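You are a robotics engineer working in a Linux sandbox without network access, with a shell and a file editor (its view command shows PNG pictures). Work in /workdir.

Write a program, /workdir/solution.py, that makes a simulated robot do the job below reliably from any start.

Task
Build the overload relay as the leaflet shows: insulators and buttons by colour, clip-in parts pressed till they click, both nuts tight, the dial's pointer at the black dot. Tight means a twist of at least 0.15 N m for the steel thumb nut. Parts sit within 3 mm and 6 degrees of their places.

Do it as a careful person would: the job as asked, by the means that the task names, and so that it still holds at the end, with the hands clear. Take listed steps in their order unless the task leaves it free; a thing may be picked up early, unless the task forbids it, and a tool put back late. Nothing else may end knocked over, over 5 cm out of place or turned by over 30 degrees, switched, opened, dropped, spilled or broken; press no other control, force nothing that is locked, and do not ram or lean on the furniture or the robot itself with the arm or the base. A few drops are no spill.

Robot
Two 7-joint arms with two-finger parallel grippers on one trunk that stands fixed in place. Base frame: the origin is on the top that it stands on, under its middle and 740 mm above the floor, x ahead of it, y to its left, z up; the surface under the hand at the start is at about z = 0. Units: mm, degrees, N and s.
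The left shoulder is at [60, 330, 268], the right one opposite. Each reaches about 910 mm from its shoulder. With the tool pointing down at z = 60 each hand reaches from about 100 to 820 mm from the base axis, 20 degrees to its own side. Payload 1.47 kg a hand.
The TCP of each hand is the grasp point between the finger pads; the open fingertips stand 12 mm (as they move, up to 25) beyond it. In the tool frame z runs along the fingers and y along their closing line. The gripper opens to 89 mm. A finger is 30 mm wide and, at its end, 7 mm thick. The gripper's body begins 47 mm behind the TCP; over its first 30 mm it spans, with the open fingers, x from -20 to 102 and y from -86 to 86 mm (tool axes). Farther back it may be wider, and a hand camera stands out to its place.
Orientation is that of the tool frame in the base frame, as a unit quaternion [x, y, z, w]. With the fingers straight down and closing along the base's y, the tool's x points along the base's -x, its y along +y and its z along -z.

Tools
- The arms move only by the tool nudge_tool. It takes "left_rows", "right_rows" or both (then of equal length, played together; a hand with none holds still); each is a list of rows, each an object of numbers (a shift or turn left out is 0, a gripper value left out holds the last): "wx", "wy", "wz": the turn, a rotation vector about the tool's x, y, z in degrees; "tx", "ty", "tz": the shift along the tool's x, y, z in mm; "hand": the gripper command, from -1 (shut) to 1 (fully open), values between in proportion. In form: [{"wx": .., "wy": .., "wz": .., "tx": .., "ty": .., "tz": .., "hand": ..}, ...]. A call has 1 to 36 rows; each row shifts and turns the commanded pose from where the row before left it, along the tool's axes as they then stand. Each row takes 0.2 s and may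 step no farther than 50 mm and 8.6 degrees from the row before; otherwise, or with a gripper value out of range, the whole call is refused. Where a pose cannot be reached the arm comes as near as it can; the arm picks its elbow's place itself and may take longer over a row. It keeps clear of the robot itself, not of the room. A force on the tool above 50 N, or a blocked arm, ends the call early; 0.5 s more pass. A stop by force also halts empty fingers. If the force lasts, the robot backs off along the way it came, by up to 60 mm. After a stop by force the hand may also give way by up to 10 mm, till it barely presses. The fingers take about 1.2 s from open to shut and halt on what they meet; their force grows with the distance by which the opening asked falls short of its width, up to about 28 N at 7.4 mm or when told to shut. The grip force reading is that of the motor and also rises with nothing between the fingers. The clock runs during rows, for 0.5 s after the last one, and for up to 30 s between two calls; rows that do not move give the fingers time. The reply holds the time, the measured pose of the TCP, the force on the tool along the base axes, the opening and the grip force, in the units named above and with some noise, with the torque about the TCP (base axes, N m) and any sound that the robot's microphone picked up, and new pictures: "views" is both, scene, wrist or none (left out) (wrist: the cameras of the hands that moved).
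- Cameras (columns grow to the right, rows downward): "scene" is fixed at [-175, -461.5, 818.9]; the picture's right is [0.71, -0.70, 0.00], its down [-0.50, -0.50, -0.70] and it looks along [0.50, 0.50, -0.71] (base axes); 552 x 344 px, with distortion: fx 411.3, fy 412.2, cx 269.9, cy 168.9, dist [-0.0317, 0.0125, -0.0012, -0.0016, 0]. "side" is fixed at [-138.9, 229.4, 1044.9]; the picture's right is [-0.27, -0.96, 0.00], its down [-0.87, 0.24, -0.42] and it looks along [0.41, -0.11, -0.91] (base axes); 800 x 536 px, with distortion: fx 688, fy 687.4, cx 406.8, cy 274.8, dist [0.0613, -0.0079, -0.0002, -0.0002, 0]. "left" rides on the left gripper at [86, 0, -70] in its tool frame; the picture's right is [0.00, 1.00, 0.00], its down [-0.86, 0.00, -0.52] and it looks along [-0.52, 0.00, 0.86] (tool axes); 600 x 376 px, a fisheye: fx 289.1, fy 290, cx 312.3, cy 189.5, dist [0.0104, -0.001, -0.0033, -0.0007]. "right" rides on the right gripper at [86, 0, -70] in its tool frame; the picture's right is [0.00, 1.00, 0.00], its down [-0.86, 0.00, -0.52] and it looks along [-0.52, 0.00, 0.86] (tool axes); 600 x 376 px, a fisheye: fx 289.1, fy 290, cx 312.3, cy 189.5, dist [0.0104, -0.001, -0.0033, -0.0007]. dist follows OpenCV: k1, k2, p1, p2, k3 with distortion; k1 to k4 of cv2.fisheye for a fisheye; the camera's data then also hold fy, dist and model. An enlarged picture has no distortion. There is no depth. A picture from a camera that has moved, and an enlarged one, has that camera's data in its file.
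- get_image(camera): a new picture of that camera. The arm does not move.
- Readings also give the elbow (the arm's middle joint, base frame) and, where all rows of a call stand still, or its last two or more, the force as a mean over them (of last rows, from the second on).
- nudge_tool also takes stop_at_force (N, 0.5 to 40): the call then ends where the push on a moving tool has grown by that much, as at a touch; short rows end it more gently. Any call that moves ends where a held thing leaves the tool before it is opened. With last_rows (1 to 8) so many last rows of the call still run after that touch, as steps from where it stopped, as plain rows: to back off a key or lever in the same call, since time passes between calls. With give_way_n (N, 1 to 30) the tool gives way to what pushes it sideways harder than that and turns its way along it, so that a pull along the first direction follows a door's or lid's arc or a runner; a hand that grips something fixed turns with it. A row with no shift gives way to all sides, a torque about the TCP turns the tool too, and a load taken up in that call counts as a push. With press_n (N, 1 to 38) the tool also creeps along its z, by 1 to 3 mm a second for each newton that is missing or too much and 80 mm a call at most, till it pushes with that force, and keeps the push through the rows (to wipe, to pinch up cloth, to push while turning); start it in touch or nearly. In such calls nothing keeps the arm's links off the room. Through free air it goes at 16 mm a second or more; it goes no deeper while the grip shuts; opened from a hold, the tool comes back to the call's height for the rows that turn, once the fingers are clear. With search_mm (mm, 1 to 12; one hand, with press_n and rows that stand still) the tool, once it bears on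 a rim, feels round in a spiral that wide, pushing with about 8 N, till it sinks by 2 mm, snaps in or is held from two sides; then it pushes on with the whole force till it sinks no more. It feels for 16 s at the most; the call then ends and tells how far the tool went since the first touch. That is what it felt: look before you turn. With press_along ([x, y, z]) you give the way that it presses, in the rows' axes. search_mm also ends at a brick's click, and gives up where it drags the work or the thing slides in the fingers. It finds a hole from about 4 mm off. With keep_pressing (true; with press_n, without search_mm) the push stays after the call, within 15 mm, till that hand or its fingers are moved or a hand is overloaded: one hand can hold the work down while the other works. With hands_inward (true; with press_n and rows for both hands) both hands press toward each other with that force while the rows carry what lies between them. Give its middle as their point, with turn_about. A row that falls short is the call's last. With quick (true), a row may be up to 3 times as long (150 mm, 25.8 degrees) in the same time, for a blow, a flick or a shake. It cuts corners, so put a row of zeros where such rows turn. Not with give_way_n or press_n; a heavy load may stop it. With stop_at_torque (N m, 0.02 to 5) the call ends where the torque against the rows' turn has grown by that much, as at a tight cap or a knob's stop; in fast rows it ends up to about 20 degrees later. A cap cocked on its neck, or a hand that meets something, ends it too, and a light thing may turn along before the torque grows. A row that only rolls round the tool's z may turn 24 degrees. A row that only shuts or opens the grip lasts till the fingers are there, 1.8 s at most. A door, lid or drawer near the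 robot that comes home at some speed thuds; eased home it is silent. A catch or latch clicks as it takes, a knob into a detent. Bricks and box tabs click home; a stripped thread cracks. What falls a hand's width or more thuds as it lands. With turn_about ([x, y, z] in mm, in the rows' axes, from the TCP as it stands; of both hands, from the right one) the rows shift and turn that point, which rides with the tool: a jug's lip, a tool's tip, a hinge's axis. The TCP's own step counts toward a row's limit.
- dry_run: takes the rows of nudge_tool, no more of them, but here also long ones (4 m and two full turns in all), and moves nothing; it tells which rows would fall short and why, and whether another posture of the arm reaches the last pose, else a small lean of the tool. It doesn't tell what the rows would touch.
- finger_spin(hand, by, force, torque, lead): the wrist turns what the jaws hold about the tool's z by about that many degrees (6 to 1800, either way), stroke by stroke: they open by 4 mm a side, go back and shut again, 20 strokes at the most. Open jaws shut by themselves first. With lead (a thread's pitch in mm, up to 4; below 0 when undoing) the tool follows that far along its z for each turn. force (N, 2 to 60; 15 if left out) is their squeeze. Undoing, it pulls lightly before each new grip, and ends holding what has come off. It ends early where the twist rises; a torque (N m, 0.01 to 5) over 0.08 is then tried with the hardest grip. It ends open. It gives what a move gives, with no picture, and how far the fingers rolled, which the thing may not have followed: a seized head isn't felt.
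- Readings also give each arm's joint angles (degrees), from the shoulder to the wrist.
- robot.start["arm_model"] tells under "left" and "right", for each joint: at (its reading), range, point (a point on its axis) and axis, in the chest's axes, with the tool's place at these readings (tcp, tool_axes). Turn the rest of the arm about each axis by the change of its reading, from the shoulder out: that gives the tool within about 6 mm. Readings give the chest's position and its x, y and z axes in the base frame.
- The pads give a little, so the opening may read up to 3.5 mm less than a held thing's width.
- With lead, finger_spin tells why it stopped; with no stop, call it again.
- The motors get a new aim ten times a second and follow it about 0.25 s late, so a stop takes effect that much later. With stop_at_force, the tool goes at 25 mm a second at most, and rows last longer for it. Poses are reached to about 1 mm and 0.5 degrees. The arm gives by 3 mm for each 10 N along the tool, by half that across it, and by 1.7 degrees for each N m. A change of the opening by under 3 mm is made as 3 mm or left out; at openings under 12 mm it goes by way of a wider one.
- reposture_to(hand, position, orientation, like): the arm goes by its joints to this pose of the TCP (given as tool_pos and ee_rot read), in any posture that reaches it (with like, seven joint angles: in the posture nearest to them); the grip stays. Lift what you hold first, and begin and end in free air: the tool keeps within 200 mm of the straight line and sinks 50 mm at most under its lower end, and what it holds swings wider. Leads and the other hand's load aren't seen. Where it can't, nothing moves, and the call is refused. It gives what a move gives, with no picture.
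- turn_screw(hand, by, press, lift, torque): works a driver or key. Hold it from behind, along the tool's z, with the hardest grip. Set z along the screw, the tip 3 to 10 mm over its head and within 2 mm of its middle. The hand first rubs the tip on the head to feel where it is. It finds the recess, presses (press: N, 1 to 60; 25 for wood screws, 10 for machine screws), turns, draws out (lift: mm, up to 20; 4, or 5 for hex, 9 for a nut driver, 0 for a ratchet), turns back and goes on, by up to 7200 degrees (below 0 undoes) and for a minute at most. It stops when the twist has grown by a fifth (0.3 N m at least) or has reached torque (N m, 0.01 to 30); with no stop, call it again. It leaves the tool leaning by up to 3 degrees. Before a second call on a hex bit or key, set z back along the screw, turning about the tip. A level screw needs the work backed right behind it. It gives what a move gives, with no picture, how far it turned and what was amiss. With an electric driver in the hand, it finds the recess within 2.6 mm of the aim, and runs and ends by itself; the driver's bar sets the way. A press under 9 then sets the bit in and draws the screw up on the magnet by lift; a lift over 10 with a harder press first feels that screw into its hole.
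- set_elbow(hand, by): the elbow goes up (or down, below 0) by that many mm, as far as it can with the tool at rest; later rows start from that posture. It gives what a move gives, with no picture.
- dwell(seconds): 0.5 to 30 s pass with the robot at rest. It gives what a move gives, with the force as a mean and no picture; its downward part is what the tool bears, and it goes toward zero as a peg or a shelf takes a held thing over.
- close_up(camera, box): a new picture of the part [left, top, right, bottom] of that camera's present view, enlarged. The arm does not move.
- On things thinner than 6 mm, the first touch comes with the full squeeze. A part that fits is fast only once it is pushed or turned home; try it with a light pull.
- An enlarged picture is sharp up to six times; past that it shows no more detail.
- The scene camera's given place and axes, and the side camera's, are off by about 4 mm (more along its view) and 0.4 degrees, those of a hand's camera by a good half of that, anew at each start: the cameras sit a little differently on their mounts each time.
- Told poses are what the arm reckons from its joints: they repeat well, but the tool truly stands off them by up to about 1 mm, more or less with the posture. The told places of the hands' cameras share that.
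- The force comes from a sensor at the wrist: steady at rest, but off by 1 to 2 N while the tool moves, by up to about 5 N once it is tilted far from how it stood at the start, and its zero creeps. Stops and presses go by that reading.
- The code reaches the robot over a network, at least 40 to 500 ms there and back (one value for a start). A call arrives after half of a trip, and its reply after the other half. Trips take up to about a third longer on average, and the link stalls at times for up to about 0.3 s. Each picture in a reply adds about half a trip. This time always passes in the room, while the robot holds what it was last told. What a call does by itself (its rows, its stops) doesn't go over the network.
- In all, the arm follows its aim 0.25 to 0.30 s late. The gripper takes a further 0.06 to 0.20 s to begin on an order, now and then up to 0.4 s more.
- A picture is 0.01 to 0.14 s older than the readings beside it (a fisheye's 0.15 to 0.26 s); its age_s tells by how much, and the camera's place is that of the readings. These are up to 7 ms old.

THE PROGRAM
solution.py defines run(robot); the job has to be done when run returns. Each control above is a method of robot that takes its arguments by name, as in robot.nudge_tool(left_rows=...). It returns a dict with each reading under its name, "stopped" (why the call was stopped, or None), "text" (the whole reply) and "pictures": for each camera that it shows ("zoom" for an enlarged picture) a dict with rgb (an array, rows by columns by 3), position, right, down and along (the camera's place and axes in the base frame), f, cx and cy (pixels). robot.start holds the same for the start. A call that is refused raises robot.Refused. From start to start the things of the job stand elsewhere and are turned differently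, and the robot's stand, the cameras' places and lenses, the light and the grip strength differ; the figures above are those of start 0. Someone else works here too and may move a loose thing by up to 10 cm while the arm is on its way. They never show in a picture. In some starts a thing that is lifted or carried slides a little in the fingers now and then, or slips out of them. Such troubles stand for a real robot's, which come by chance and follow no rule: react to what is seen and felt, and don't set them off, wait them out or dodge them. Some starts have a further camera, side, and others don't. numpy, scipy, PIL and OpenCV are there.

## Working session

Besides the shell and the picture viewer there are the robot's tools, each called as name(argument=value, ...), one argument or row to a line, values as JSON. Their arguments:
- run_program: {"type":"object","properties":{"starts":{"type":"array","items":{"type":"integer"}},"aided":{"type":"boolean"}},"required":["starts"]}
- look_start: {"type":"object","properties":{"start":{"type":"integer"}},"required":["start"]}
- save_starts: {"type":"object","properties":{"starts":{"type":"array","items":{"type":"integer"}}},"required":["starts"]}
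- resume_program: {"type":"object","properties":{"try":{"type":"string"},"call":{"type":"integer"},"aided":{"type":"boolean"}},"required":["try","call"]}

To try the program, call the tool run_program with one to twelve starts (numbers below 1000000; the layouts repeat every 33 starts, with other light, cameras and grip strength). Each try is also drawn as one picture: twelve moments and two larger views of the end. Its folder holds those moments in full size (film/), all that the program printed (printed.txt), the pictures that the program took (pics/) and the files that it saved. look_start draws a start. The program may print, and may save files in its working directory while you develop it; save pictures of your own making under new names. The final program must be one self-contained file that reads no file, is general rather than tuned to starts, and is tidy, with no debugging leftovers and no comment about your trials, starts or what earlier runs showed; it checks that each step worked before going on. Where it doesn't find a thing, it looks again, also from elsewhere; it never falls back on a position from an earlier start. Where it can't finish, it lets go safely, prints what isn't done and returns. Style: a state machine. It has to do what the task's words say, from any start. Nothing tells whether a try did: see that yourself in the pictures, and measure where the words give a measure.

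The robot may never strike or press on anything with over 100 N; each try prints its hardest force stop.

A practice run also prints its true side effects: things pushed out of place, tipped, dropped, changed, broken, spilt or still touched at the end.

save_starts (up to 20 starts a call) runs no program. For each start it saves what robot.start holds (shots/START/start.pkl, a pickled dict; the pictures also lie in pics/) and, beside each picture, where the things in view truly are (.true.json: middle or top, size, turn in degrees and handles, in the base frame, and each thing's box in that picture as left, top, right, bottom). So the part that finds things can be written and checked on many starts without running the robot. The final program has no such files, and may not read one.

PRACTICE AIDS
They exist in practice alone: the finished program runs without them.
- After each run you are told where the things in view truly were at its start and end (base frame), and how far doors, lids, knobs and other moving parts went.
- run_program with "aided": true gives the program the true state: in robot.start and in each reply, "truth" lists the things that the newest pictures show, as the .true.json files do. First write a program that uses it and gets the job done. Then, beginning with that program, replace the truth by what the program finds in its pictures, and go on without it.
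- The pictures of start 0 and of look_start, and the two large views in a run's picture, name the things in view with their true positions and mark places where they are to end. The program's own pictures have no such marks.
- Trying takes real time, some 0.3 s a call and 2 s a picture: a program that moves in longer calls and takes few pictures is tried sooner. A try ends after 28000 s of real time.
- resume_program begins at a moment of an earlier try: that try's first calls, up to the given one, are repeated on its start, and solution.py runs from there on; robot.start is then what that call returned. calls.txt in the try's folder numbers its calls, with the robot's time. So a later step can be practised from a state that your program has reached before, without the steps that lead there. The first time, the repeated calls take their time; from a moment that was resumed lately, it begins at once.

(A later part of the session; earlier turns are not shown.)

View /tmp/a.png

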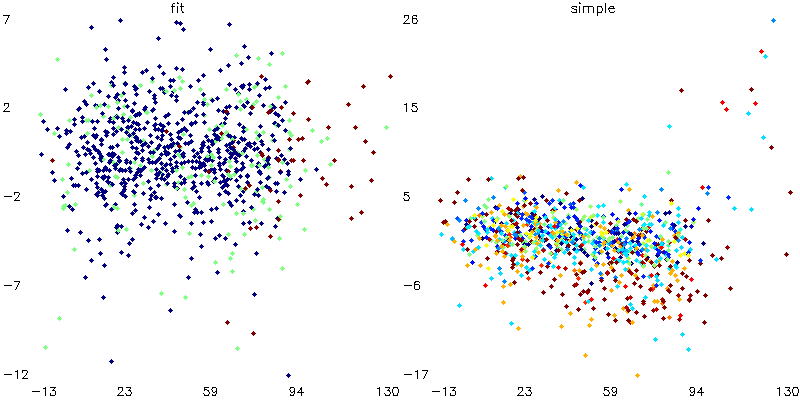

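```bash
cd /workdir && wc -l src/*.py && cat mk.sh && cat src/s1_geom.py src/s8_rig.py
```

```text
    88 src/s1_geom.py
   146 src/s2_shape.py
   104 src/s3_models.py
   158 src/s3_parts.py
   126 src/s4_vision.py
   147 src/s5_find.py
    84 src/s6_arm.py
   267 src/s7_plan.py
   242 src/s8_rig.py
   265 src/s9_sight.py
   172 src/sa_scout.py
   214 src/sb_carry.py
   236 src/sc_fit.py
   165 src/sd_main.py
  2414 total
#!/bin/sh
# dev build: sh mk.sh [extra files]
cat src/s*.py "$@" dev/harness.py > solution.py && python -m py_compile solution.py
"""Builds the overload relay of the leaflet with two arms.

The hand cameras are calibrated on the fixture, the parts are found by fitting their
shapes to the pictures, and a state machine takes each part from the table to its seat.
"""
import contextlib
import copy
import enum
import itertools

import cv2
import numpy as np
from scipy.optimize import least_squares
from scipy.spatial.transform import Rotation

HANDS = ("left", "right")
X, Y, Z = np.eye(3)


# ---------------------------------------------------------------------------------------
# Geometry. A pose is a 4 x 4 matrix; lengths are in mm and angles in degrees.
# ---------------------------------------------------------------------------------------

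def unit(v):
    v = np.asarray(v, float)
    return v / np.maximum(np.linalg.norm(v, axis=-1, keepdims=True), 1e-12)


def dots(a, b):
    return np.einsum("...i,...i->...", a, b)


def wrap(angle):
    return (angle + 180.0) % 360.0 - 180.0


def shift(x=0.0, y=0.0, z=0.0):
    pose = np.eye(4)
    pose[:3, 3] = x, y, z
    return pose


def turn(x=0.0, y=0.0, z=0.0):
    """The pose that turns by a rotation vector."""
    pose = np.eye(4)
    pose[:3, :3] = cv2.Rodrigues(np.radians([x, y, z]))[0]
    return pose


def step(six):
    return shift(*six[:3]) @ turn(*six[3:])


def inverse(pose):
    out = np.eye(4)
    out[:3, :3] = pose[:3, :3].T
    out[:3, 3] = -pose[:3, :3].T @ pose[:3, 3]
    return out


def apply(pose, points):
    return np.asarray(points, float) @ pose[:3, :3].T + pose[:3, 3]


def turn_of(pose):
    return Rotation.from_matrix(pose[:3, :3]).as_rotvec(degrees=True)


def apart(a, b):
    """The distance and the angle between two poses."""
    cosine = (np.sum(a[:3, :3] * b[:3, :3]) - 1) / 2
    return np.linalg.norm(a[:3, 3] - b[:3, 3]), np.degrees(np.arccos(np.clip(cosine, -1, 1)))


def between(a, b, share):
    pose = a @ turn(*(share * turn_of(inverse(a) @ b)))
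    pose[:3, 3] = a[:3, 3] + share * (b[:3, 3] - a[:3, 3])
    return pose


def heading(v):
    return np.degrees(np.arctan2(v[1], v[0]))


def angle_between(a, b):
    return np.degrees(np.arccos(np.clip(unit(a) @ unit(b), -1, 1)))


# ---------------------------------------------------------------------------------------
# The robot: readings, moves and pictures
# ---------------------------------------------------------------------------------------

WIDEST = 88.8


def other_hand(hand):
    return HANDS[hand == "left"]


def row_of(move):
    return dict(zip(("tx", "ty", "tz", "wx", "wy", "wz"), map(float, (*move[:3, 3], *turn_of(move)))))


def grip_row(gap):
    return {"hand": float(np.clip(2 * gap / WIDEST - 1, -1, 1))}


class Rig:
    def __init__(self, robot):
        self.robot, self.reading = robot, robot.start
        self.arms = {hand: Arm(hand, robot.start) for hand in HANDS}
        self.world = World(self.arms)
        self.lenses = {hand: View(robot.start["pictures"][hand], self.tool(hand)) for hand in HANDS}
        self.mounts = {hand: np.zeros(6) for hand in HANDS}
        self.whites = {hand: np.ones(3) for hand in HANDS}
        self.rests = {hand: self.posture(hand) for hand in HANDS}
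        self.loads = dict.fromkeys(HANDS)
        self.is_still, self.has_clicked = True, False

    def tool(self, hand):
        pose = shift(*self.reading[f"{hand}_tool_pos"])
        pose[:3, :3] = Rotation.from_quat(self.reading[f"{hand}_ee_rot"]).as_matrix()
        return pose

    def posture(self, hand):
        return np.array(self.reading[f"{hand}_joint angles"])

    def gap(self, hand):
        return self.reading[f"{hand}_finger_gap"]

    def force(self, hand):  #D
        return np.array(self.reading[f"{hand}_force"])  #D
#D
    def twist(self, hand):
        """The torque against a turn about the tool's z."""
        return -self.tool(hand)[:3, 2] @ self.reading[f"{hand}_torque"]

    def call(self, control, **arguments):
        try:
            self.reading = getattr(self.robot, control)(**arguments)
        except self.robot.Refused as refusal:
            raise OutOfReach(f"{control} was refused: {refusal}") from refusal
        self.is_still = control == "dwell"
        self.has_clicked |= any(sound in str(self.reading.get("heard")) for sound in ("snap", "click"))
        return self.reading

    def pause(self, seconds=0.5):
        self.call("dwell", seconds=seconds)

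    def play(self, hand, rows, **options):
        """Plays rows; tells why they were stopped, if they were."""
        for first in range(0, len(rows), 36):
            if self.call("nudge_tool", **{f"{hand}_rows": rows[first:first + 36]}, **options)["stopped"]:
                break
        return self.reading["stopped"]

    def rows_to(self, hand, goal, pace):
        here = self.tool(hand)
        distance, angle = apart(here, goal)
        poses = [between(here, goal, s) for s in np.linspace(0, 1, int(max(distance / pace, angle / 6)) + 2)]
        return [row_of(inverse(a) @ b) for a, b in zip(poses, poses[1:])]

    def move(self, hand, goal, pace, **options):
        """Moves the tool in a straight line; tells whether it met something.

        After a press the arm's aim lies deeper than the tool, so a second go may be needed.
        """
        for _ in range(2):
            if self.play(hand, self.rows_to(hand, goal, pace), **options):
                return True
            if max(apart(self.tool(hand), goal)) < 3:
                return False
        raise Trouble(f"the {hand} hand fell short")

    def glide(self, hand, goal, pace=20.0):
        if self.move(hand, goal, pace):
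            raise Trouble(f"the {hand} hand was stopped on its way")

    def touch(self, hand, goal, force=6.0):
        return self.move(hand, goal, 3.0, stop_at_force=force)

    def feel_way(self, hand, goal):
        """Goes slowly where nothing should be in the way."""
        if self.touch(hand, goal) and apart(self.tool(hand), goal)[0] > 2.5:
            raise Trouble(f"the {hand} hand met something on its way")

    def grip(self, hand, gap):
        self.play(hand, [grip_row(gap)])

    def balls(self, hand, posture):
        arm = self.arms[hand]
        return np.concatenate([arm.balls(posture[None])[0],
                               carry_balls(arm.tools(posture[None]), hand_balls(self.gap(hand)))[0]])

    def planner(self, hand, gap=None, load=None, but=None, beside=None):
        """load: a shape and its pose in the tool frame; but: a thing that is no obstacle;
        beside: the postures of the other arm, if it is not to rest."""
        other = other_hand(hand)
        balls = hand_balls(self.gap(hand) if gap is None else gap)
        if load is not None:
            balls = np.concatenate([balls, carry_balls(load[1][None], load[0].balls())[0]])
        other_balls = np.concatenate([self.balls(other, posture) for posture in beside or [self.rests[other]]])
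        return Planner(self.arms[hand], self.world, other_balls, balls, but)

    def make_room(self, point):
        """Chooses how each arm rests: swivelled outward, clear of the other arm reaching for a point."""
        swivels = np.arange(-170, 61, 5)
        postures = np.concatenate([shape + np.outer(swivels, np.eye(7)[0]) for shape in (DRAWN_IN, HELD_UP)])
        for hand, arm in self.arms.items():
            elbow = (0.7 * self.arms[other_hand(hand)].shoulder + 0.3 * point)[:2]
            reaching = np.concatenate([np.linspace((*point[:2], 120, 0), (*point[:2], 400, 0), 6),
                                       np.linspace((*point[:2], 300, 0), (*elbow, 480, 20), 10)])
            free = Planner(arm, self.world, self.world.keep_out * (1, 1, 1, 0), hand_balls(WIDEST)).clearance(postures)
            room = ball_gap(arm.balls(postures)[:, arm.ball_link >= 2], reaching)
            costs = (20 * np.maximum(26 - free, 0) - 2 * np.minimum(room, 140) + 2 * np.maximum(postures[:, 0] + 40, 0)
                     + np.abs(postures[:, 0] + 65) / 10 + np.abs(postures - self.rests[hand]).max(1) / 12)
            self.rests[hand] = postures[costs.argmin()]

    def travel(self, hand, posture, opening=None):
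        """Sends an arm to a posture, to stand there with an opening, and the other arm to rest."""
        other = other_hand(hand)
        going, resting = (hand, posture, opening), (other, self.rests[other], None)
        for order in ((resting, going), (going, resting), ((hand, self.rests[hand], None), resting, going)):
            with contextlib.suppress(OutOfReach):
                for move in order:
                    self.swing_open(*move)
                return
        raise OutOfReach(f"there is no free way for the {hand} arm")

    def swing_open(self, hand, posture, opening):
        if opening is not None and opening < self.gap(hand) - 1:
            self.withdraw(hand)
            self.grip(hand, opening)
        self.swing(hand, posture)
        if opening is not None and opening > self.gap(hand) + 1:
            self.grip(hand, opening)

    def present_planner(self, hand):
        return self.planner(hand, load=self.loads[hand], beside=[self.posture(other_hand(hand))])

    def withdraw(self, hand):
        move = self.present_planner(hand).way_out(self.posture(hand))
        if np.linalg.norm(move[:3, 3]) > 1:
            self.glide(hand, self.tool(hand) @ move, 10)

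    def swing(self, hand, goal):
        arm = self.arms[hand]
        for _ in range(3):
            distance, angle = apart(*arm.tools(np.array([self.posture(hand), goal])))
            if distance < 3 and angle < 1.5 and arm.alike(self.posture(hand), goal):
                return
            self.withdraw(hand)
            way = [self.posture(hand)] + self.present_planner(hand).path(self.posture(hand), goal)
            if all(self.follow(hand, *leg) for leg in zip(way, way[1:])):
                return
        raise Trouble(f"the {hand} arm did not get where it was sent")

    def follow(self, hand, start, end):
        """Moves by the joints, in stretches as long as the robot takes; tells if it kept to the line."""
        line = np.linspace(start, end, int(np.abs(end - start).max() / 15) + 2)
        while len(line) > 1:
            reached = next((k for k in range(len(line) - 1, 0, -1) if self.reposture(hand, line[0], line[k])), None)
            if reached is None:
                raise OutOfReach(f"the {hand} arm refuses its way")
            line = line[reached:]
            if not self.arms[hand].alike(self.posture(hand), line[0]):
                return False
        return True

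    def reposture(self, hand, start, end):
        """Tries one stretch, if the tool neither strays on it nor has the wrist flip in one go."""
        tools = self.arms[hand].tools(np.linspace(start, end, 13))
        places = tools[:, :3, 3]
        bow = np.linalg.norm(places - np.linspace(places[0], places[-1], 13), axis=1).max()
        if bow > 110 or places[:, 2].min() < min(places[0, 2], places[-1, 2]) - 25 or abs(end[4] - start[4]) > 60:
            return False
        try:
            self.call("reposture_to", hand=hand, position=places[-1].tolist(), like=end.tolist(),
                      orientation=Rotation.from_matrix(tools[-1, :3, :3]).as_quat().tolist())
        except OutOfReach:
            return False
        if self.reading["stopped"]:
            raise Trouble(f"the {hand} arm was stopped on its way")
        return True

    def snap(self, hand, target=None, width=None):
        """An enlarged picture of a hand's camera: about that many mm round a point, or all that it sees."""
        if not self.is_still:
            self.pause()
        lens, tool = self.lenses[hand], self.tool(hand)
        corners = [0, 0, *lens.size]
        if target is not None:
            camera = tool @ inverse(lens.tool) @ lens.corrected(self.mounts[hand])
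            half = np.clip(lens.focal[0] * np.arctan(width / 2 / np.linalg.norm(target - camera[:3, 3])), 30, 180)
            middle = np.clip(lens.project(target, camera), half, lens.size - half)
            corners = [*(middle - half), *(middle + half)]
        picture = self.robot.close_up(camera=hand, box=np.round(corners).astype(int).tolist())["pictures"]["zoom"]
        view = View(picture, tool, self.mounts[hand])
        view.white = self.whites[hand]
        view.hands = in_sight(view, [(hand_shape(self.gap(side)), self.tool(side)) for side in HANDS])
        view.arm_balls = np.concatenate([self.arms[side].balls(self.posture(side)[None])[0] for side in HANDS])
        return view

    def outlooks(self, planners, poses, costs, points):
        """Gives hands and postures that see some points from one of the tool poses, the best first."""
        options = set()
        for hand, planner in planners.items():
            postures, which = planner.postures(poses)
            if len(which):
                totals = costs[which] + planner.strain(postures) + np.abs(postures - self.posture(hand)).max(1) / 200
                free = planner.clearance(postures) > TRAVEL_MARGIN + 8
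                options |= {(cost, False, hand, tuple(posture)) for cost, posture in zip(totals[free], postures[free])}
        while options:
            cost, is_rated, hand, posture = best = min(options)
            options.remove(best)
            if is_rated:
                yield hand, np.array(posture)
                options = {option for option in options if option[2] != hand or abs(option[3][0] - posture[0]) > 12}
            else:
                options.add((cost + 8 * planners[hand].blindness(np.array(posture), points), True, hand, posture))

    def look_from(self, planners, poses, costs, points, send):
        """Sends a hand to the best outlook to which there is a way; tells which hand."""
        for hand, posture in itertools.islice(self.outlooks(planners, poses, costs, np.array(points)), 4):
            with contextlib.suppress(OutOfReach):
                send(hand, posture, WIDEST)
                return hand
        raise OutOfReach("no hand can look from there")
```

```bash
cd /workdir && cat src/sc_fit.py
```

```text
# ---------------------------------------------------------------------------------------
# Fitting parts
# ---------------------------------------------------------------------------------------

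HOVER, AIMING_HEIGHT = 100.0, 48.0
THREAD_START, PITCH, NUT_ROOM = 6.2, 1.0, 2.3
SNUG, TIGHTENINGS = 0.1, (0.3, 0.3, 0.24, 0.24, 0.19, 0.19)


class Fitter:
    """Fits the part that the carrier holds. seat: where it belongs, as that hand's camera sees it."""

    def __init__(self, rig, carrier, job):
        self.rig, self.carrier, self.world, self.job, self.hand = rig, carrier, rig.world, job, carrier.hand
        self.name, self.shape = job.kind.name, job.kind.shape
        rig.make_room(apply(self.world.bench, job.seat[:3, 3]))
        self.place, self.hover, self.room = self.plan()
        self.seat = self.world.bench @ self.place
        self.relay = Shape(HOUSING + [solid.shifted(done.seat[:3, 3]) for done in JOBS[:JOBS.index(job)]
                                      if done.fastening == "clip" for solid in done.kind.shape.solids])
        self.cameras = [self.hand]
        self.is_engaged, self.is_fastened = False, job.fastening == "lay"
        rig.has_clicked = False
        self.ih = carrier.in_hand  #D

    def plan(self):
        """Which way round the part goes in, the posture over it, and how far each finger may open there."""
        job, carrier = self.job, self.carrier
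        places = np.array([job.seat @ symmetry for symmetry in job.kind.symmetries])
        tools = self.world.bench @ places @ inverse(carrier.in_hand)
        upright = tilts(tools) < (4 if job.fastening == "screw" else 30)
        tracks = [[shift(z=rise) @ tool for rise in np.linspace(0, HOVER - job.seat[2, 3], 7)] for tool in tools[upright]]
        for room, margin in ((5, 0.3), (3, 0.3), (2, 0.3), (2, -3)) if tracks else ():
            planner = self.rig.planner(self.hand, carrier.hold.width + 2 * room)
            found = planner.approach(tracks, np.zeros(len(tracks)), margin)
            if found:
                return places[upright][found[0]], found[2], room
        raise OutOfReach(f"the {self.name} can't be brought to its seat as it is held")

    def over_seat(self, height):
        return shift(z=height) @ self.seat @ inverse(self.carrier.in_hand)

    def height(self):
        return (self.carrier.held - self.seat)[2, 3]
#D
    def report(self, tag):  #D
        p = inverse(self.seat) @ self.rig.tool(self.hand) @ (shift(0, 0, self.ih[2, 3]) @ POINTING_DOWN if self.job.fastening == "screw" else self.ih)  #D
        print("   ", tag, p[:3, 3].round(1), turn_of(p).round(1), self.rig.force(self.hand).round(), round(self.rig.twist(self.hand), 3), "gap", self.rig.gap(self.hand), (self.rig.reading["stopped"] or "")[:70], self.rig.reading.get("heard", ""))  #D

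    def bring(self):
        """Brings the part over its seat and measures both there, with both cameras."""
        rig, carrier = self.rig, self.carrier
        rig.travel(self.hand, self.hover)
        carrier.measure()
        with contextlib.suppress(OutOfReach):
            self.post_watcher()
        rig.glide(self.hand, self.over_seat(self.aiming_height()), 10)
        bench, views = self.both_views(carrier.held)
        carrier.measure(views)
        self.seat = bench @ self.place
        self.ih = carrier.in_hand  #D

    def aiming_height(self):
        return max(self.job.entry + 9, AIMING_HEIGHT - self.place[2, 3])

    def post_watcher(self):
        """Brings the other hand's camera to where it sees the held part, across the sight of the first."""
        rig, watcher = self.rig, other_hand(self.hand)
        tool = self.over_seat(self.aiming_height())
        held = tool @ self.carrier.in_hand
        target = apply(held, (0, 0, 5))
        poses = looking_poses(target, 300, (55, 65, 45), 30.0)
        eyes = poses[:, :3, :3] @ LENS + poses[:, :3, 3]
        hand = [(hand_shape(rig.gap(self.hand)), tool)]
        hidden = np.array([behind_bodies(eye, apply(held, self.shape.point[::4]), hand).mean() for eye in eyes])
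        crossing = 1 - (unit(eyes - target) @ unit(apply(tool, LENS) - target)) ** 2
        costs = np.repeat([0, 0.3, 0.6], len(poses) // 3) - 6 * np.minimum(4 * (1 - hidden), 1) * np.minimum(crossing / 0.7, 1)
        costs += 1.5 * (poses[:, :3, 1] @ tool[:3, 1]) ** 2
        postures, _ = rig.arms[self.hand].solve(np.array([rig.tool(self.hand), self.over_seat(0)]), [rig.posture(self.hand)] * 2)
        planner = rig.planner(watcher, WIDEST, beside=list(postures))
        points = target + list(itertools.product((-5, 5), repeat=3))
        self.cameras.append(rig.look_from({watcher: planner}, poses, costs, points, rig.swing_open))

    def sight_relay(self, hand, part):
        """Where a hand's camera puts the relay, which has a little play in the fixture."""
        bench = self.world.bench
        view = self.rig.snap(hand, apply(bench, (0, 0, 30)), 200)
        blockers = in_sight(view, self.world.bodies()[1:] + [(self.shape, part)])
        pose, share = fit_pose([view], FIXTURE, bench, level_spread(bench, 2, 2, 0.3, 0.5), (3, 2, 1.3, 0.9), blockers)
        pose = pose if share > 0.35 else bench
        clipped = [job.kind.shape for job in JOBS if job.fastening == "clip"]
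        blockers = [body for body in blockers if body[0] not in clipped] + [(self.shape, part)]
        relay, share2 = fit_pose([view], self.relay, pose, level_spread(pose, 1, 0.1, 0.05, 0.5), (1.5, 1, 0.7, 0.5), blockers)
        print("  fixture", hand, round(share, 2), (inverse(bench) @ pose)[:3, 3].round(2), round(share2, 2), (inverse(pose) @ relay)[:3, 3].round(2), turn_of(inverse(bench) @ relay).round(2))  #D
        return relay if share2 > 0.35 else pose

    def both_views(self, part):
        """Where the working hand's camera puts the relay, and both cameras' pictures of the part, made to agree on that."""
        relays = {hand: self.sight_relay(hand, part) for hand in self.cameras}
        views = [self.rig.snap(hand, apply(part, self.shape.centre), 2 * self.shape.reach + 20) for hand in self.cameras]
        for hand, view in zip(self.cameras, views):
            view.camera = relays[self.hand] @ inverse(relays[hand]) @ view.camera
        return relays[self.hand], views

    def bear_down(self, force, **options):
        self.rig.play(self.hand, [{}] * 8, press_n=force, press_along=(-self.rig.tool(self.hand)[2, :3]).tolist(), **options)
        self.report("press %d %s" % (force, list(options)[0][:4]))  #D

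    def press(self, force):
        """Pushes straight down, giving way sideways, till the tool sinks no more or something clicks."""
        for _ in range(4):
            before = self.rig.tool(self.hand)
            self.bear_down(force, give_way_n=2)
            if self.rig.has_clicked or (before - self.rig.tool(self.hand))[2, 3] < 2:
                return

    def insert(self):
        self.rig.feel_way(self.hand, self.over_seat(self.job.entry + 3))
        self.report("corrected")  #D
        self.sink()

    def sink(self):
        """Lowers the part in its guides, as far as it goes without force."""
        rig, job = self.rig, self.job
        entered = {"lay": 2.0, "clip": 3.5, "screw": THREAD_START + 2.0}[job.fastening]
        rig.touch(self.hand, self.over_seat(-4))
        self.report("touch")  #D
        self.carrier.confirm_hold()
        self.press(5)
        if self.height() > max(job.entry - 3, entered):
            self.bear_down(8, search_mm=3)
            self.press(5)
        for force in (10, 17):
            if entered < self.height() < job.entry - 3:
                self.press(force)
        if self.height() > entered and not rig.has_clicked:
            raise Trouble(f"the {self.name} does not go in")
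        self.is_engaged = True

    def fasten(self):
        {"lay": self.release, "clip": self.clip, "screw": self.screw}[self.job.fastening]()

    def click_home(self, forces):
        for force in forces:
            if not self.rig.has_clicked:
                self.press(force)
        self.is_fastened = self.rig.has_clicked

    def clip(self):
        """Presses till it clicks: in the grip, and then from above if the part would slide through the fingers."""
        self.click_home((10, 17, 22) if self.job.push else (10, 17, 24, 31, 38, 38))
        self.release()
        if self.job.push and not self.is_fastened:
            self.push_from_above()

    def push_from_above(self):
        rig, (gap, top) = self.rig, self.job.push
        above = rig.tool(self.hand)
        tool = shift(*apply(self.seat, (0, 0, top)) - apply(above, (0, 0, fingertip(gap)))) @ above
        rig.grip(self.hand, gap)
        rig.feel_way(self.hand, shift(z=10) @ tool)
        rig.touch(self.hand, shift(z=-3) @ tool)
        self.click_home((17, 24, 31, 38, 38))
        rig.grip(self.hand, gap + 12)
        rig.glide(self.hand, above, 48)

    def free_rolls(self):
        """The least and the most that the tool can be rolled from where it stands."""
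        rig, arm = self.rig, self.rig.arms[self.hand]
        rolls = np.arange(-240, 241, 6)
        postures = rig.posture(self.hand) + np.outer(rolls * arm.axes[6, 2], np.eye(7)[6])
        planner = rig.planner(self.hand, 12, beside=[rig.posture(other_hand(self.hand))])
        barred = (planner.clearance(postures, 0) < -1) | (postures[:, 6] < arm.low[6] + 15) | (postures[:, 6] > arm.high[6] - 15)
        return max(rolls[barred & (rolls < 0)], default=-246) + 6, min(rolls[barred & (rolls > 0)], default=246) - 6

    def stroke(self, begin, wrist, rows, torque):
        """Takes a new grip on the nut and turns it; tells whether the twist rose to a torque.

        The fingers open only just clear of the nut, for the stems and the label stand close.
        """
        rig, hand = self.rig, self.hand
        back = (wrist - rig.posture(hand)[6]) * rig.arms[hand].axes[6, 2]
        rig.play(hand, [grip_row(self.carrier.hold.width + 2 * NUT_ROOM)] + [{"wz": float(back / 11)}] * 11)
        rig.glide(hand, begin)
        rig.grip(hand, 0)
        self.carrier.confirm_hold()
        stopped = rig.play(hand, rows, stop_at_torque=torque)
        self.report("stroke %.2f" % torque)  #D
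        return "torque" in (stopped or "")

    def screw(self):
        """Runs the nut down stroke by stroke, then tightens it as hard as the grip allows."""
        rig, hand, tool, height = self.rig, self.hand, self.rig.tool(self.hand), self.height()
        least, most = self.free_rolls()
        first = max(least, min(most, 96) - 192)
        sweep = max(min(most - first, 192) // 12, 4) * 12
        print("  rolls", least, most, first, sweep)  #D
        wrist = rig.posture(hand)[6] + first * rig.arms[hand].axes[6, 2]
        start = shift(*self.seat[:2, 3], tool[2, 3]) @ turn(z=heading(-tool[:, 0])) @ POINTING_DOWN @ turn(z=first)
        for turns in np.arange(0.3, 1.7 * THREAD_START / PITCH, sweep / 360):
            begin = shift(z=-min(turns * PITCH, height - 0.9)) @ start
            if self.stroke(begin, wrist, [{"wz": 12.0}] * (sweep // 12), SNUG):
                break
        self.is_fastened = any(self.stroke(begin, wrist, [{"wz": min(sweep / 36, 3.0)}] * 36, torque) for torque in TIGHTENINGS)
        self.room = NUT_ROOM
        self.release()

    def release(self):
        self.carrier.let_go(self.room)
        self.rig.glide(self.hand, shift(z=HOVER - self.place[2, 3]) @ self.rig.tool(self.hand), 48)

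    def inspect(self):
        """How the part lies off its seat; None if it is not to be seen there."""
        relay, views = self.both_views(self.seat)
        self.seat = relay @ self.place
        guesses = [self.seat @ shift(*offset) for offset in itertools.product((0, -4, 4), (0, -4, 4), (0, 4, 8, 14, 21))]
        pose, share = best_fit(views, self.shape, guesses, level_spread(self.seat, 1.5, 3, 3, 3), self.world.bodies())
        print("  seated", best_fit.count, round(share, 2), (inverse(self.seat) @ pose)[:3, 3].round(2), turn_of(inverse(self.seat) @ pose).round(1))  #D
        return inverse(self.seat) @ pose if share > FAIR_MERIT else None

    def is_over_seat(self):
        return np.linalg.norm((self.rig.tool(self.hand) - self.seat)[:2, 3]) < 50

    def come_back(self):
        self.rig.swing_open(self.hand, self.hover, self.carrier.hold.width + 2 * self.room)

    def retake(self, offset):
        """Grips the part again where it stands in its guides."""
        carrier, pose = self.carrier, self.seat @ offset
        self.come_back()
        self.rig.feel_way(self.hand, pose @ carrier.grasp)
        carrier.close_on(self.hand, carrier.thing, carrier.hold, pose, carrier.grasp)
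        self.ih = carrier.in_hand  #D
        self.sink()
```

```bash
cd /workdir && cat src/sb_carry.py src/sd_main.py
```

```text
# ---------------------------------------------------------------------------------------
# Picking parts up, passing them from hand to hand and putting them down
# ---------------------------------------------------------------------------------------

BACKS = (0, 8, 20, 40, 70)
SLIDES = [shift(x, 0, z) @ turn(y=angle) for x, z, angle in itertools.product((0, -4, 4), (0, -4, 4, 8), (0, -12, 12))]


def tools_for(kind, hold, pose):
    """The different tool poses that take a part by a hold."""
    tools = np.array([pose @ likeness @ hold.tool @ roll for roll in hold.rolls
                      for likeness in (kind.symmetries if hold.use is Use.FIT else kind.likenesses)])
    return tools[np.unique(np.round(tools.reshape(-1, 16) + 1e-4, 2), axis=0, return_index=True)[1]]


def backed_off(tool, way):
    """A tool comes and goes along its axis, or straight down and up if it hardly leans."""
    return shift(z=way) @ tool if tool[2, 2] < -0.95 else tool @ shift(z=-way)


def tracks_of(tools, backs=BACKS):
    return np.array([[backed_off(tool, way) for way in backs] for tool in tools])


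def tilts(tools):
    return np.degrees(np.arccos(np.clip(-tools[:, 2, 2], -1, 1)))


class Carrier:
    def __init__(self, rig):
        self.rig, self.world = rig, rig.world
        self.hand = self.thing = self.hold = self.grasp = None
        self.failed_picks = {hand: [] for hand in HANDS}

    @property
    def in_hand(self):
        """The held part's pose in the tool frame."""
        return self.rig.loads[self.hand][1]

    @property
    def held(self):
        return self.rig.tool(self.hand) @ self.in_hand

    def plan_pick(self, thing):
        """The hand, hold, tool pose and opening to take a part with, and the posture over it."""
        self.rig.make_room(thing.centre)
        best = (np.inf,)
        for hold, room in itertools.product(thing.kind.holds, (7, 3.5, 2)):
            least = hold.cost + 6 / room
            tools = tools_for(thing.kind, hold, thing.pose)
            tools = tools[tilts(tools) < 50]
            for hand in HANDS if len(tools) and least < best[0] else ():
                opening = min(hold.width + 2 * room, WIDEST)
                failures = [sum(max(apart(tool, failed)) < 10 for failed in self.failed_picks[hand]) for tool in tools]
                costs = least + tilts(tools) / 20 + 5 * np.array(failures)
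                found = self.rig.planner(hand, opening, but=thing).approach(tracks_of(tools), costs)
                if found and found[1] < best[0]:
                    best = found[1], hand, hold, tools[found[0]], opening, found[2]
        if len(best) == 1:
            raise OutOfReach(f"no hand can take the {thing.name}")
        return best[1:]

    def pick(self, thing, hand, hold, tool, opening, posture):
        print("pick", thing.name, hand, hold.use.name, hold.width, round(hold.cost, 1), opening, posture.round())  #D
        grasp = inverse(thing.pose) @ tool
        self.failed_picks[hand].append(tool)
        self.rig.travel(hand, posture, opening)
        is_thin = thing.centre[2] - thing.shape.lowest(thing.pose) < 2.5
        for back in (thing.shape.reach + 5, -1.2 if is_thin else 0):
            view = self.rig.snap(hand, thing.centre, 2.2 * thing.shape.reach + 20)
            if share_in_view(view, self.world, thing) > 0.55:
                seen = recognise(view, self.world, thing)
                print("  seen", round(seen.merit, 2), np.round(examine.debug, 2), np.round(apart(seen.pose, thing.pose), 2))  #D
                if seen.merit < FAIR_MERIT:
                    raise Trouble(f"the {thing.name} is not where it was")
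                thing.pose = seen.pose
            self.rig.feel_way(hand, backed_off(thing.pose @ grasp, back))
        self.close_on(hand, thing, hold, thing.pose, grasp)
        self.failed_picks[hand].pop()
        self.world.things.remove(thing)
        self.rig.glide(hand, backed_off(self.rig.tool(hand), BACKS[-1]), 12)
        self.measure()

    def resting_attitude(self):
        """How the held part is best set down: with the tool upright, or leaning so that the part tips onto its base."""
        kind = self.thing.kind
        if self.hold.use is Use.TIP:
            return POINTING_DOWN @ turn(y=60) @ self.in_hand
        return min((group[0] @ likeness for group in kind.attitudes for likeness in kind.likenesses),
                   key=lambda attitude: (attitude @ self.grasp)[2, 2])

    def plan_setting_down(self):
        """A roomy place nearby; gives the tool's pose there and the posture over it."""
        rig, shape, bench = self.rig, self.thing.shape, self.world.bench
        spots = apply(bench, np.mgrid[-440:441:20, -240:141:20, 0:1].reshape(3, -1).T)
        keep_off = (self.world.bodies(), shape.reach), (self.world.leaflet, 60), (self.world.robot_posts, 110)
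        room = np.min([body.distance(apply(inverse(pose), spots)) - least for bodies, least in keep_off for body, pose in bodies]
                      + [np.linalg.norm((spots - arm.shoulder)[:, :2], axis=1) - 240 for arm in rig.arms.values()], 0)
        costs = np.linalg.norm(spots - rig.tool(self.hand)[:3, 3], axis=1) / 150 - np.minimum(room, 45) / 10
        planner = rig.planner(self.hand, min(self.hold.width + 10, WIDEST))
        attitude = self.resting_attitude()
        resting = shift(*-apply(attitude, shape.centre)[:2], -shape.lowest(attitude)) @ attitude
        for spot in spots[room > 8][np.argsort(costs[room > 8])][:80]:
            tools = shift(*spot) @ np.array(spun(resting, 360, 30)) @ inverse(self.in_hand)
            found = planner.approach([[shift(z=rise) @ tool for rise in (5, 30, 70)] for tool in tools], np.zeros(len(tools)))
            if found and found[1] < 3:
                return tools[found[0]], found[2]
        raise OutOfReach(f"there is no room to set the {self.thing.name} down")

    def set_down(self):
        """Sets the part on the table, where it will have to be looked at anew."""
        rig, hand, thing = self.rig, self.hand, self.thing
        tool, posture = self.plan_setting_down()
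        resting = tool @ self.in_hand
        rig.travel(hand, posture)
        with contextlib.suppress(Trouble):
            self.measure()
        rig.glide(hand, shift(z=45) @ resting @ inverse(self.in_hand))
        rig.touch(hand, shift(z=-8) @ resting @ inverse(self.in_hand), 3.0)
        print("  set down", resting[:3, 3].round(), (self.held - resting)[2, 3], rig.posture(hand).round())  #D
        self.confirm_hold()
        self.let_go(5)
        self.world.things.append(Thing(thing.kind, thing.kind.levelled(resting), FAIR_MERIT))
        rig.glide(hand, shift(z=BACKS[-1]) @ rig.tool(hand), 12)

    def meetings(self, grasp):
        """Costs and poses of the giving tool at which both tools lean alike, straight out from their shoulders."""
        centre = apply(self.in_hand, self.thing.shape.centre)
        for place in itertools.product((160, 210, 260, 310), (-100, -50, 0, 50, 100), (90, 130, 180, 240)):
            outward = unit([(place - self.rig.arms[hand].shoulder) * (1, 1, 0) for hand in (self.hand, other_hand(self.hand))])
            lean = min((1 - grasp[2, 2]) / (1 - outward[0] @ outward[1]), 1)
            tool = shift(*place)
            tool[:3, :3] = Rotation.align_vectors(lean ** 0.5 * outward - (1 - lean) ** 0.5 * Z, [Z, grasp[:3, 2]])[0].as_matrix()
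            over_fixture = np.linalg.norm((tool - self.world.bench)[:2, 3]) < 110
            yield place[2] / 80 + abs(place[1]) / 200 + 2 * over_fixture, tool @ shift(*-centre)

    def plan_passing(self):
        giver, taker = self.hand, other_hand(self.hand)
        own = hand_balls(self.hold.width + 6)
        options = [(cost + hold.cost - 2 * grasp[2, 0], tool, hold, grasp)
                   for hold in self.thing.kind.holds if hold.use is Use.FIT for grasp in tools_for(self.thing.kind, hold, self.in_hand)
                   if ball_gap(own, carry_balls(grasp[None], hand_balls(hold.width + 12))[0]) > 1
                   for cost, tool in self.meetings(grasp)]
        planner = self.rig.planner(giver, load=self.rig.loads[giver])
        for _, tool, hold, grasp in sorted(options, key=lambda option: option[0])[:400]:
            if self.world.clearance(carry_balls(np.array([tool, tool @ grasp]), own)).min() > TRAVEL_MARGIN + 6:
                giving = planner.approach(tracks_of([tool], (50, 25, 0)), [0], TRAVEL_MARGIN + 5)
                if giving and giving[1] < 2.5:
                    taking = self.rig.planner(taker, hold.width + 12, beside=[giving[2]]).approach(tracks_of([tool @ grasp]), [0])
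                    if taking and taking[1] < 2.5:
                        return giving[2], taking[2], hold, inverse(self.in_hand) @ grasp
        raise OutOfReach(f"the {self.thing.name} can't be passed to the other hand")

    def pass_over(self):
        giver, taker, shape, width = self.hand, other_hand(self.hand), self.thing.shape, self.hold.width
        giving, taking, hold, grasp = self.plan_passing()
        self.rig.travel(giver, giving)
        self.measure()
        print("pass", giving.round(), taking.round(), self.rig.tool(giver)[:3, 3].round())  #D
        self.rig.swing_open(taker, taking, hold.width + 12)
        pose = self.held
        for back in (25, 0):
            view = self.rig.snap(taker, apply(pose, shape.centre), 2 * shape.reach + 24)
            before = pose  #D
            guesses = [pose @ shift(*offset) for offset in itertools.product((0, -2.5, 2.5), repeat=3)]
            pose, share = best_fit([view], shape, guesses, np.diag([2, 2, 2, 1, 1, 1]))
            print("  offered", best_fit.count, round(share, 2), (inverse(before) @ pose)[:3, 3].round(2), turn_of(inverse(before) @ pose).round(1))  #D
            if share < FAIR_MERIT:
                raise Trouble(f"the {self.thing.name} is not where it is held out")
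            self.rig.feel_way(taker, pose @ grasp @ shift(z=-back))
        self.close_on(taker, self.thing, hold, pose, grasp)
        print("  forces", self.rig.force(giver), self.rig.force(taker))  #D
        self.rig.grip(giver, width + 8)
        self.rig.loads[giver] = None
        self.rig.glide(giver, self.rig.tool(giver) @ shift(z=-50), 10)
        self.measure()

    def close_on(self, hand, thing, hold, pose, grasp):
        in_hand, opening = inverse(self.rig.tool(hand)) @ pose, self.rig.gap(hand)
        self.rig.grip(hand, 0)
        print("  gap", self.rig.gap(hand), hold.width)  #D
        if not max(hold.width - 3.6, 0.4 * hold.width) < self.rig.gap(hand) < hold.width + 1.5:
            self.rig.grip(hand, opening)
            raise Trouble(f"the fingers did not close on the {thing.name}")
        self.hand, self.thing, self.hold, self.grasp = hand, thing, hold, grasp
        self.rig.loads[hand] = thing.shape, in_hand

    def is_holding(self):
        return self.hand is not None and self.rig.gap(self.hand) > 0.4 * self.hold.width

    def confirm_hold(self):
        if not self.is_holding():
            raise Trouble(f"the {self.thing.name} slipped from the fingers")

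    def measure(self, views=None):
        """Looks how the part lies between the fingers, in which it may have slid."""
        self.confirm_hold()
        shape = self.thing.shape
        views = views or [self.rig.snap(self.hand, apply(self.held, shape.centre), 2 * shape.reach + 20)]
        tool, pivot = self.rig.tool(self.hand), shift(z=fingertip(self.hold.width) - 5)
        spread = np.kron(np.eye(2), self.in_hand[:3, :3].T) @ np.diag([2.5, 1.5, 2.5 if len(views) > 1 else 1, 0.2, 5, 0.3])
        squaring = turn(*np.degrees(np.cross((self.in_hand @ self.grasp)[:3, 1], Y)))
        guesses = [tool @ pivot @ slide @ squaring @ inverse(pivot) @ self.in_hand for slide in SLIDES]
        pose, share = best_fit(views, shape, guesses, spread, self.world.bodies())
        print("  in hand", len(views), best_fit.count, [round(float(agreement([v], shape, pose, self.world.bodies())), 2) for v in views], (apply(inverse(tool) @ pose, shape.centre) - apply(self.in_hand, shape.centre)).round(2), turn_of(inverse(tool) @ pose @ inverse(self.in_hand)).round(1))  #D
        if share < FAIR_MERIT:
            raise Trouble(f"the {self.thing.name} does not lie in the fingers as it should")
        self.rig.loads[self.hand] = shape, inverse(tool) @ pose

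    def let_go(self, room):
        self.rig.grip(self.hand, min(self.hold.width + 2 * room, WIDEST))
        self.rig.loads[self.hand] = self.hand = None


# ---------------------------------------------------------------------------------------
# The state machine
# ---------------------------------------------------------------------------------------

MOST_SETBACKS, MOST_TRIES_IN_HAND = 16, 3


class State(enum.Enum):
    LOOK_ROUND, CHOOSE, SEARCH, PICK, REGRIP, SET_DOWN, AIM, INSERT, FASTEN, CHECK, RECOVER, FINISH, DONE = range(13)


class Builder:
    """Each state is a method that does its step and gives the next state; any trouble leads to RECOVER."""

    def __init__(self, robot):
        self.rig = Rig(robot)
        self.world, self.scout, self.carrier = self.rig.world, Scout(self.rig), Carrier(self.rig)
        self.jobs = list(JOBS)
        self.thing = self.plan = self.fitter = self.last_place = None
        self.is_oriented, self.setbacks, self.tries_in_hand = False, 0, 0

    def run(self, state=State.LOOK_ROUND):
        while state is not State.DONE:
            if self.setbacks > MOST_SETBACKS:
                state = State.FINISH
            try:
                state = getattr(self, state.name.lower())()
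            except Trouble as trouble:
                print(f"{state.name}: {trouble}")
                print("   text:", self.rig.reading["stopped"], self.rig.reading.get("heard"))  #D
                self.setbacks += 1
                state = State.RECOVER

    def candidates(self):
        return sorted(self.world.loose(self.jobs[0].kind), key=lambda thing: -thing.merit)

    def look_round(self):
        self.scout.rise()
        self.scout.find_bench()
        hand = self.scout.find_leaflet()
        self.scout.calibrate(hand)
        self.scout.calibrate(other_hand(hand))
        self.scout.expect_stocked_parts()
        self.is_oriented, self.last_place = True, self.world.bench[:3, 3]
        self.scout.survey(lambda: not self.world.missing())
        return State.CHOOSE

    def choose(self):
        """Chooses a part for the next job or, if no hand can take one, a part that lies in the way."""
        if not self.jobs:
            return State.FINISH
        checkpoint(self.rig, len(JOBS) - len(self.jobs))  #D
        if not self.candidates():
            return State.SEARCH
        self.thing = self.candidates()[0]
        self.last_place = self.thing.centre
        for thing in self.candidates() + self.world.neighbours(self.thing):
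            with contextlib.suppress(OutOfReach):
                self.thing, self.plan, self.last_place = thing, self.carrier.plan_pick(thing), thing.centre
                return State.PICK
        self.setbacks += 3
        raise Trouble(f"no hand can take the {self.thing.name}")

    def search(self):
        self.scout.recover_lost(self.last_place, self.candidates)
        if not self.candidates():
            self.setbacks += 5
            raise Trouble(f"no {self.jobs[0].kind.name} is to be seen")
        return State.CHOOSE

    def pick(self):
        self.tries_in_hand = 0
        self.carrier.pick(self.thing, *self.plan)
        return State.REGRIP

    def regrip(self):
        """Changes the hold on the part, by way of the other hand or the table, till it serves to fit it."""
        self.fitter = None
        if self.thing.kind is self.jobs[0].kind and self.tries_in_hand < MOST_TRIES_IN_HAND:
            with contextlib.suppress(OutOfReach):
                if self.carrier.hold.use is Use.PASS:
                    self.carrier.pass_over()
                if self.carrier.hold.use is Use.FIT:
                    self.fitter = Fitter(self.rig, self.carrier, self.jobs[0])
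                    return State.AIM
        return State.SET_DOWN

    def set_down(self):
        self.carrier.set_down()
        self.setbacks, self.last_place = self.setbacks + 1, self.world.things[-1].centre
        return State.SEARCH

    def aim(self):
        self.fitter.bring()
        return State.INSERT

    def insert(self):
        self.fitter.insert()
        return State.FASTEN

    def fasten(self):
        self.fitter.fasten()
        return State.CHECK

    def check(self):
        """A part that is home ends its job; one that stands in its guides is fastened again; any other is fetched anew."""
        fitter, job = self.fitter, self.jobs[0]
        offset = fitter.inspect()
        if offset is not None:
            distance, angle = apart(offset, np.eye(4))
            if fitter.is_fastened and distance < 2.5 and angle < 5:
                self.world.things.append(Thing(job.kind, self.world.bench @ fitter.place, is_fitted=True))
                self.jobs.pop(0)
                self.fitter, self.setbacks = None, 0
                return State.CHOOSE
            if np.hypot(*offset[:2, 3]) < 2.5 and angle < 5:
                self.setbacks += 3
                fitter.retake(offset)
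                return State.FASTEN
            self.world.things.append(Thing(job.kind, fitter.seat @ offset))
        self.fitter, self.last_place = None, fitter.seat[:3, 3]
        raise Trouble(f"the {job.kind.name} does not sit in its place")

    def recover(self):
        """Finds out whether the part is still held, and gets the hands into free air."""
        carrier, fitter = self.carrier, self.fitter
        self.rig.pause(1.5)
        if not self.is_oriented:
            return State.LOOK_ROUND
        self.leave_engaged_part()
        if carrier.hand and not carrier.is_holding():
            self.last_place = carrier.held[:3, 3]
            carrier.let_go(0)
        for hand in sorted(HANDS, key=lambda hand: hand == carrier.hand):
            self.rig.withdraw(hand)
        if carrier.is_holding():
            self.tries_in_hand += 1
            return State.REGRIP
        if fitter and fitter.is_over_seat():
            fitter.come_back()
            return State.CHECK
        self.fitter = None
        if self.thing in self.world.things:
            self.world.things.remove(self.thing)
        return State.SEARCH

    def leave_engaged_part(self):
        if self.fitter and self.fitter.is_engaged and self.carrier.hand:
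            self.fitter.release()

    def finish(self):
        """Puts down what is held, clears the hands and tells what is not done."""
        with contextlib.suppress(Trouble):
            self.leave_engaged_part()
            if self.carrier.is_holding():
                self.carrier.set_down()
        for hand in HANDS:
            with contextlib.suppress(Trouble):
                self.rig.travel(hand, self.rig.rests[hand])
        print("Not done: " + ", ".join(job.kind.name for job in self.jobs) if self.jobs else "The relay is built.")
        return State.DONE


def run(robot):
    Builder(robot).run()
```

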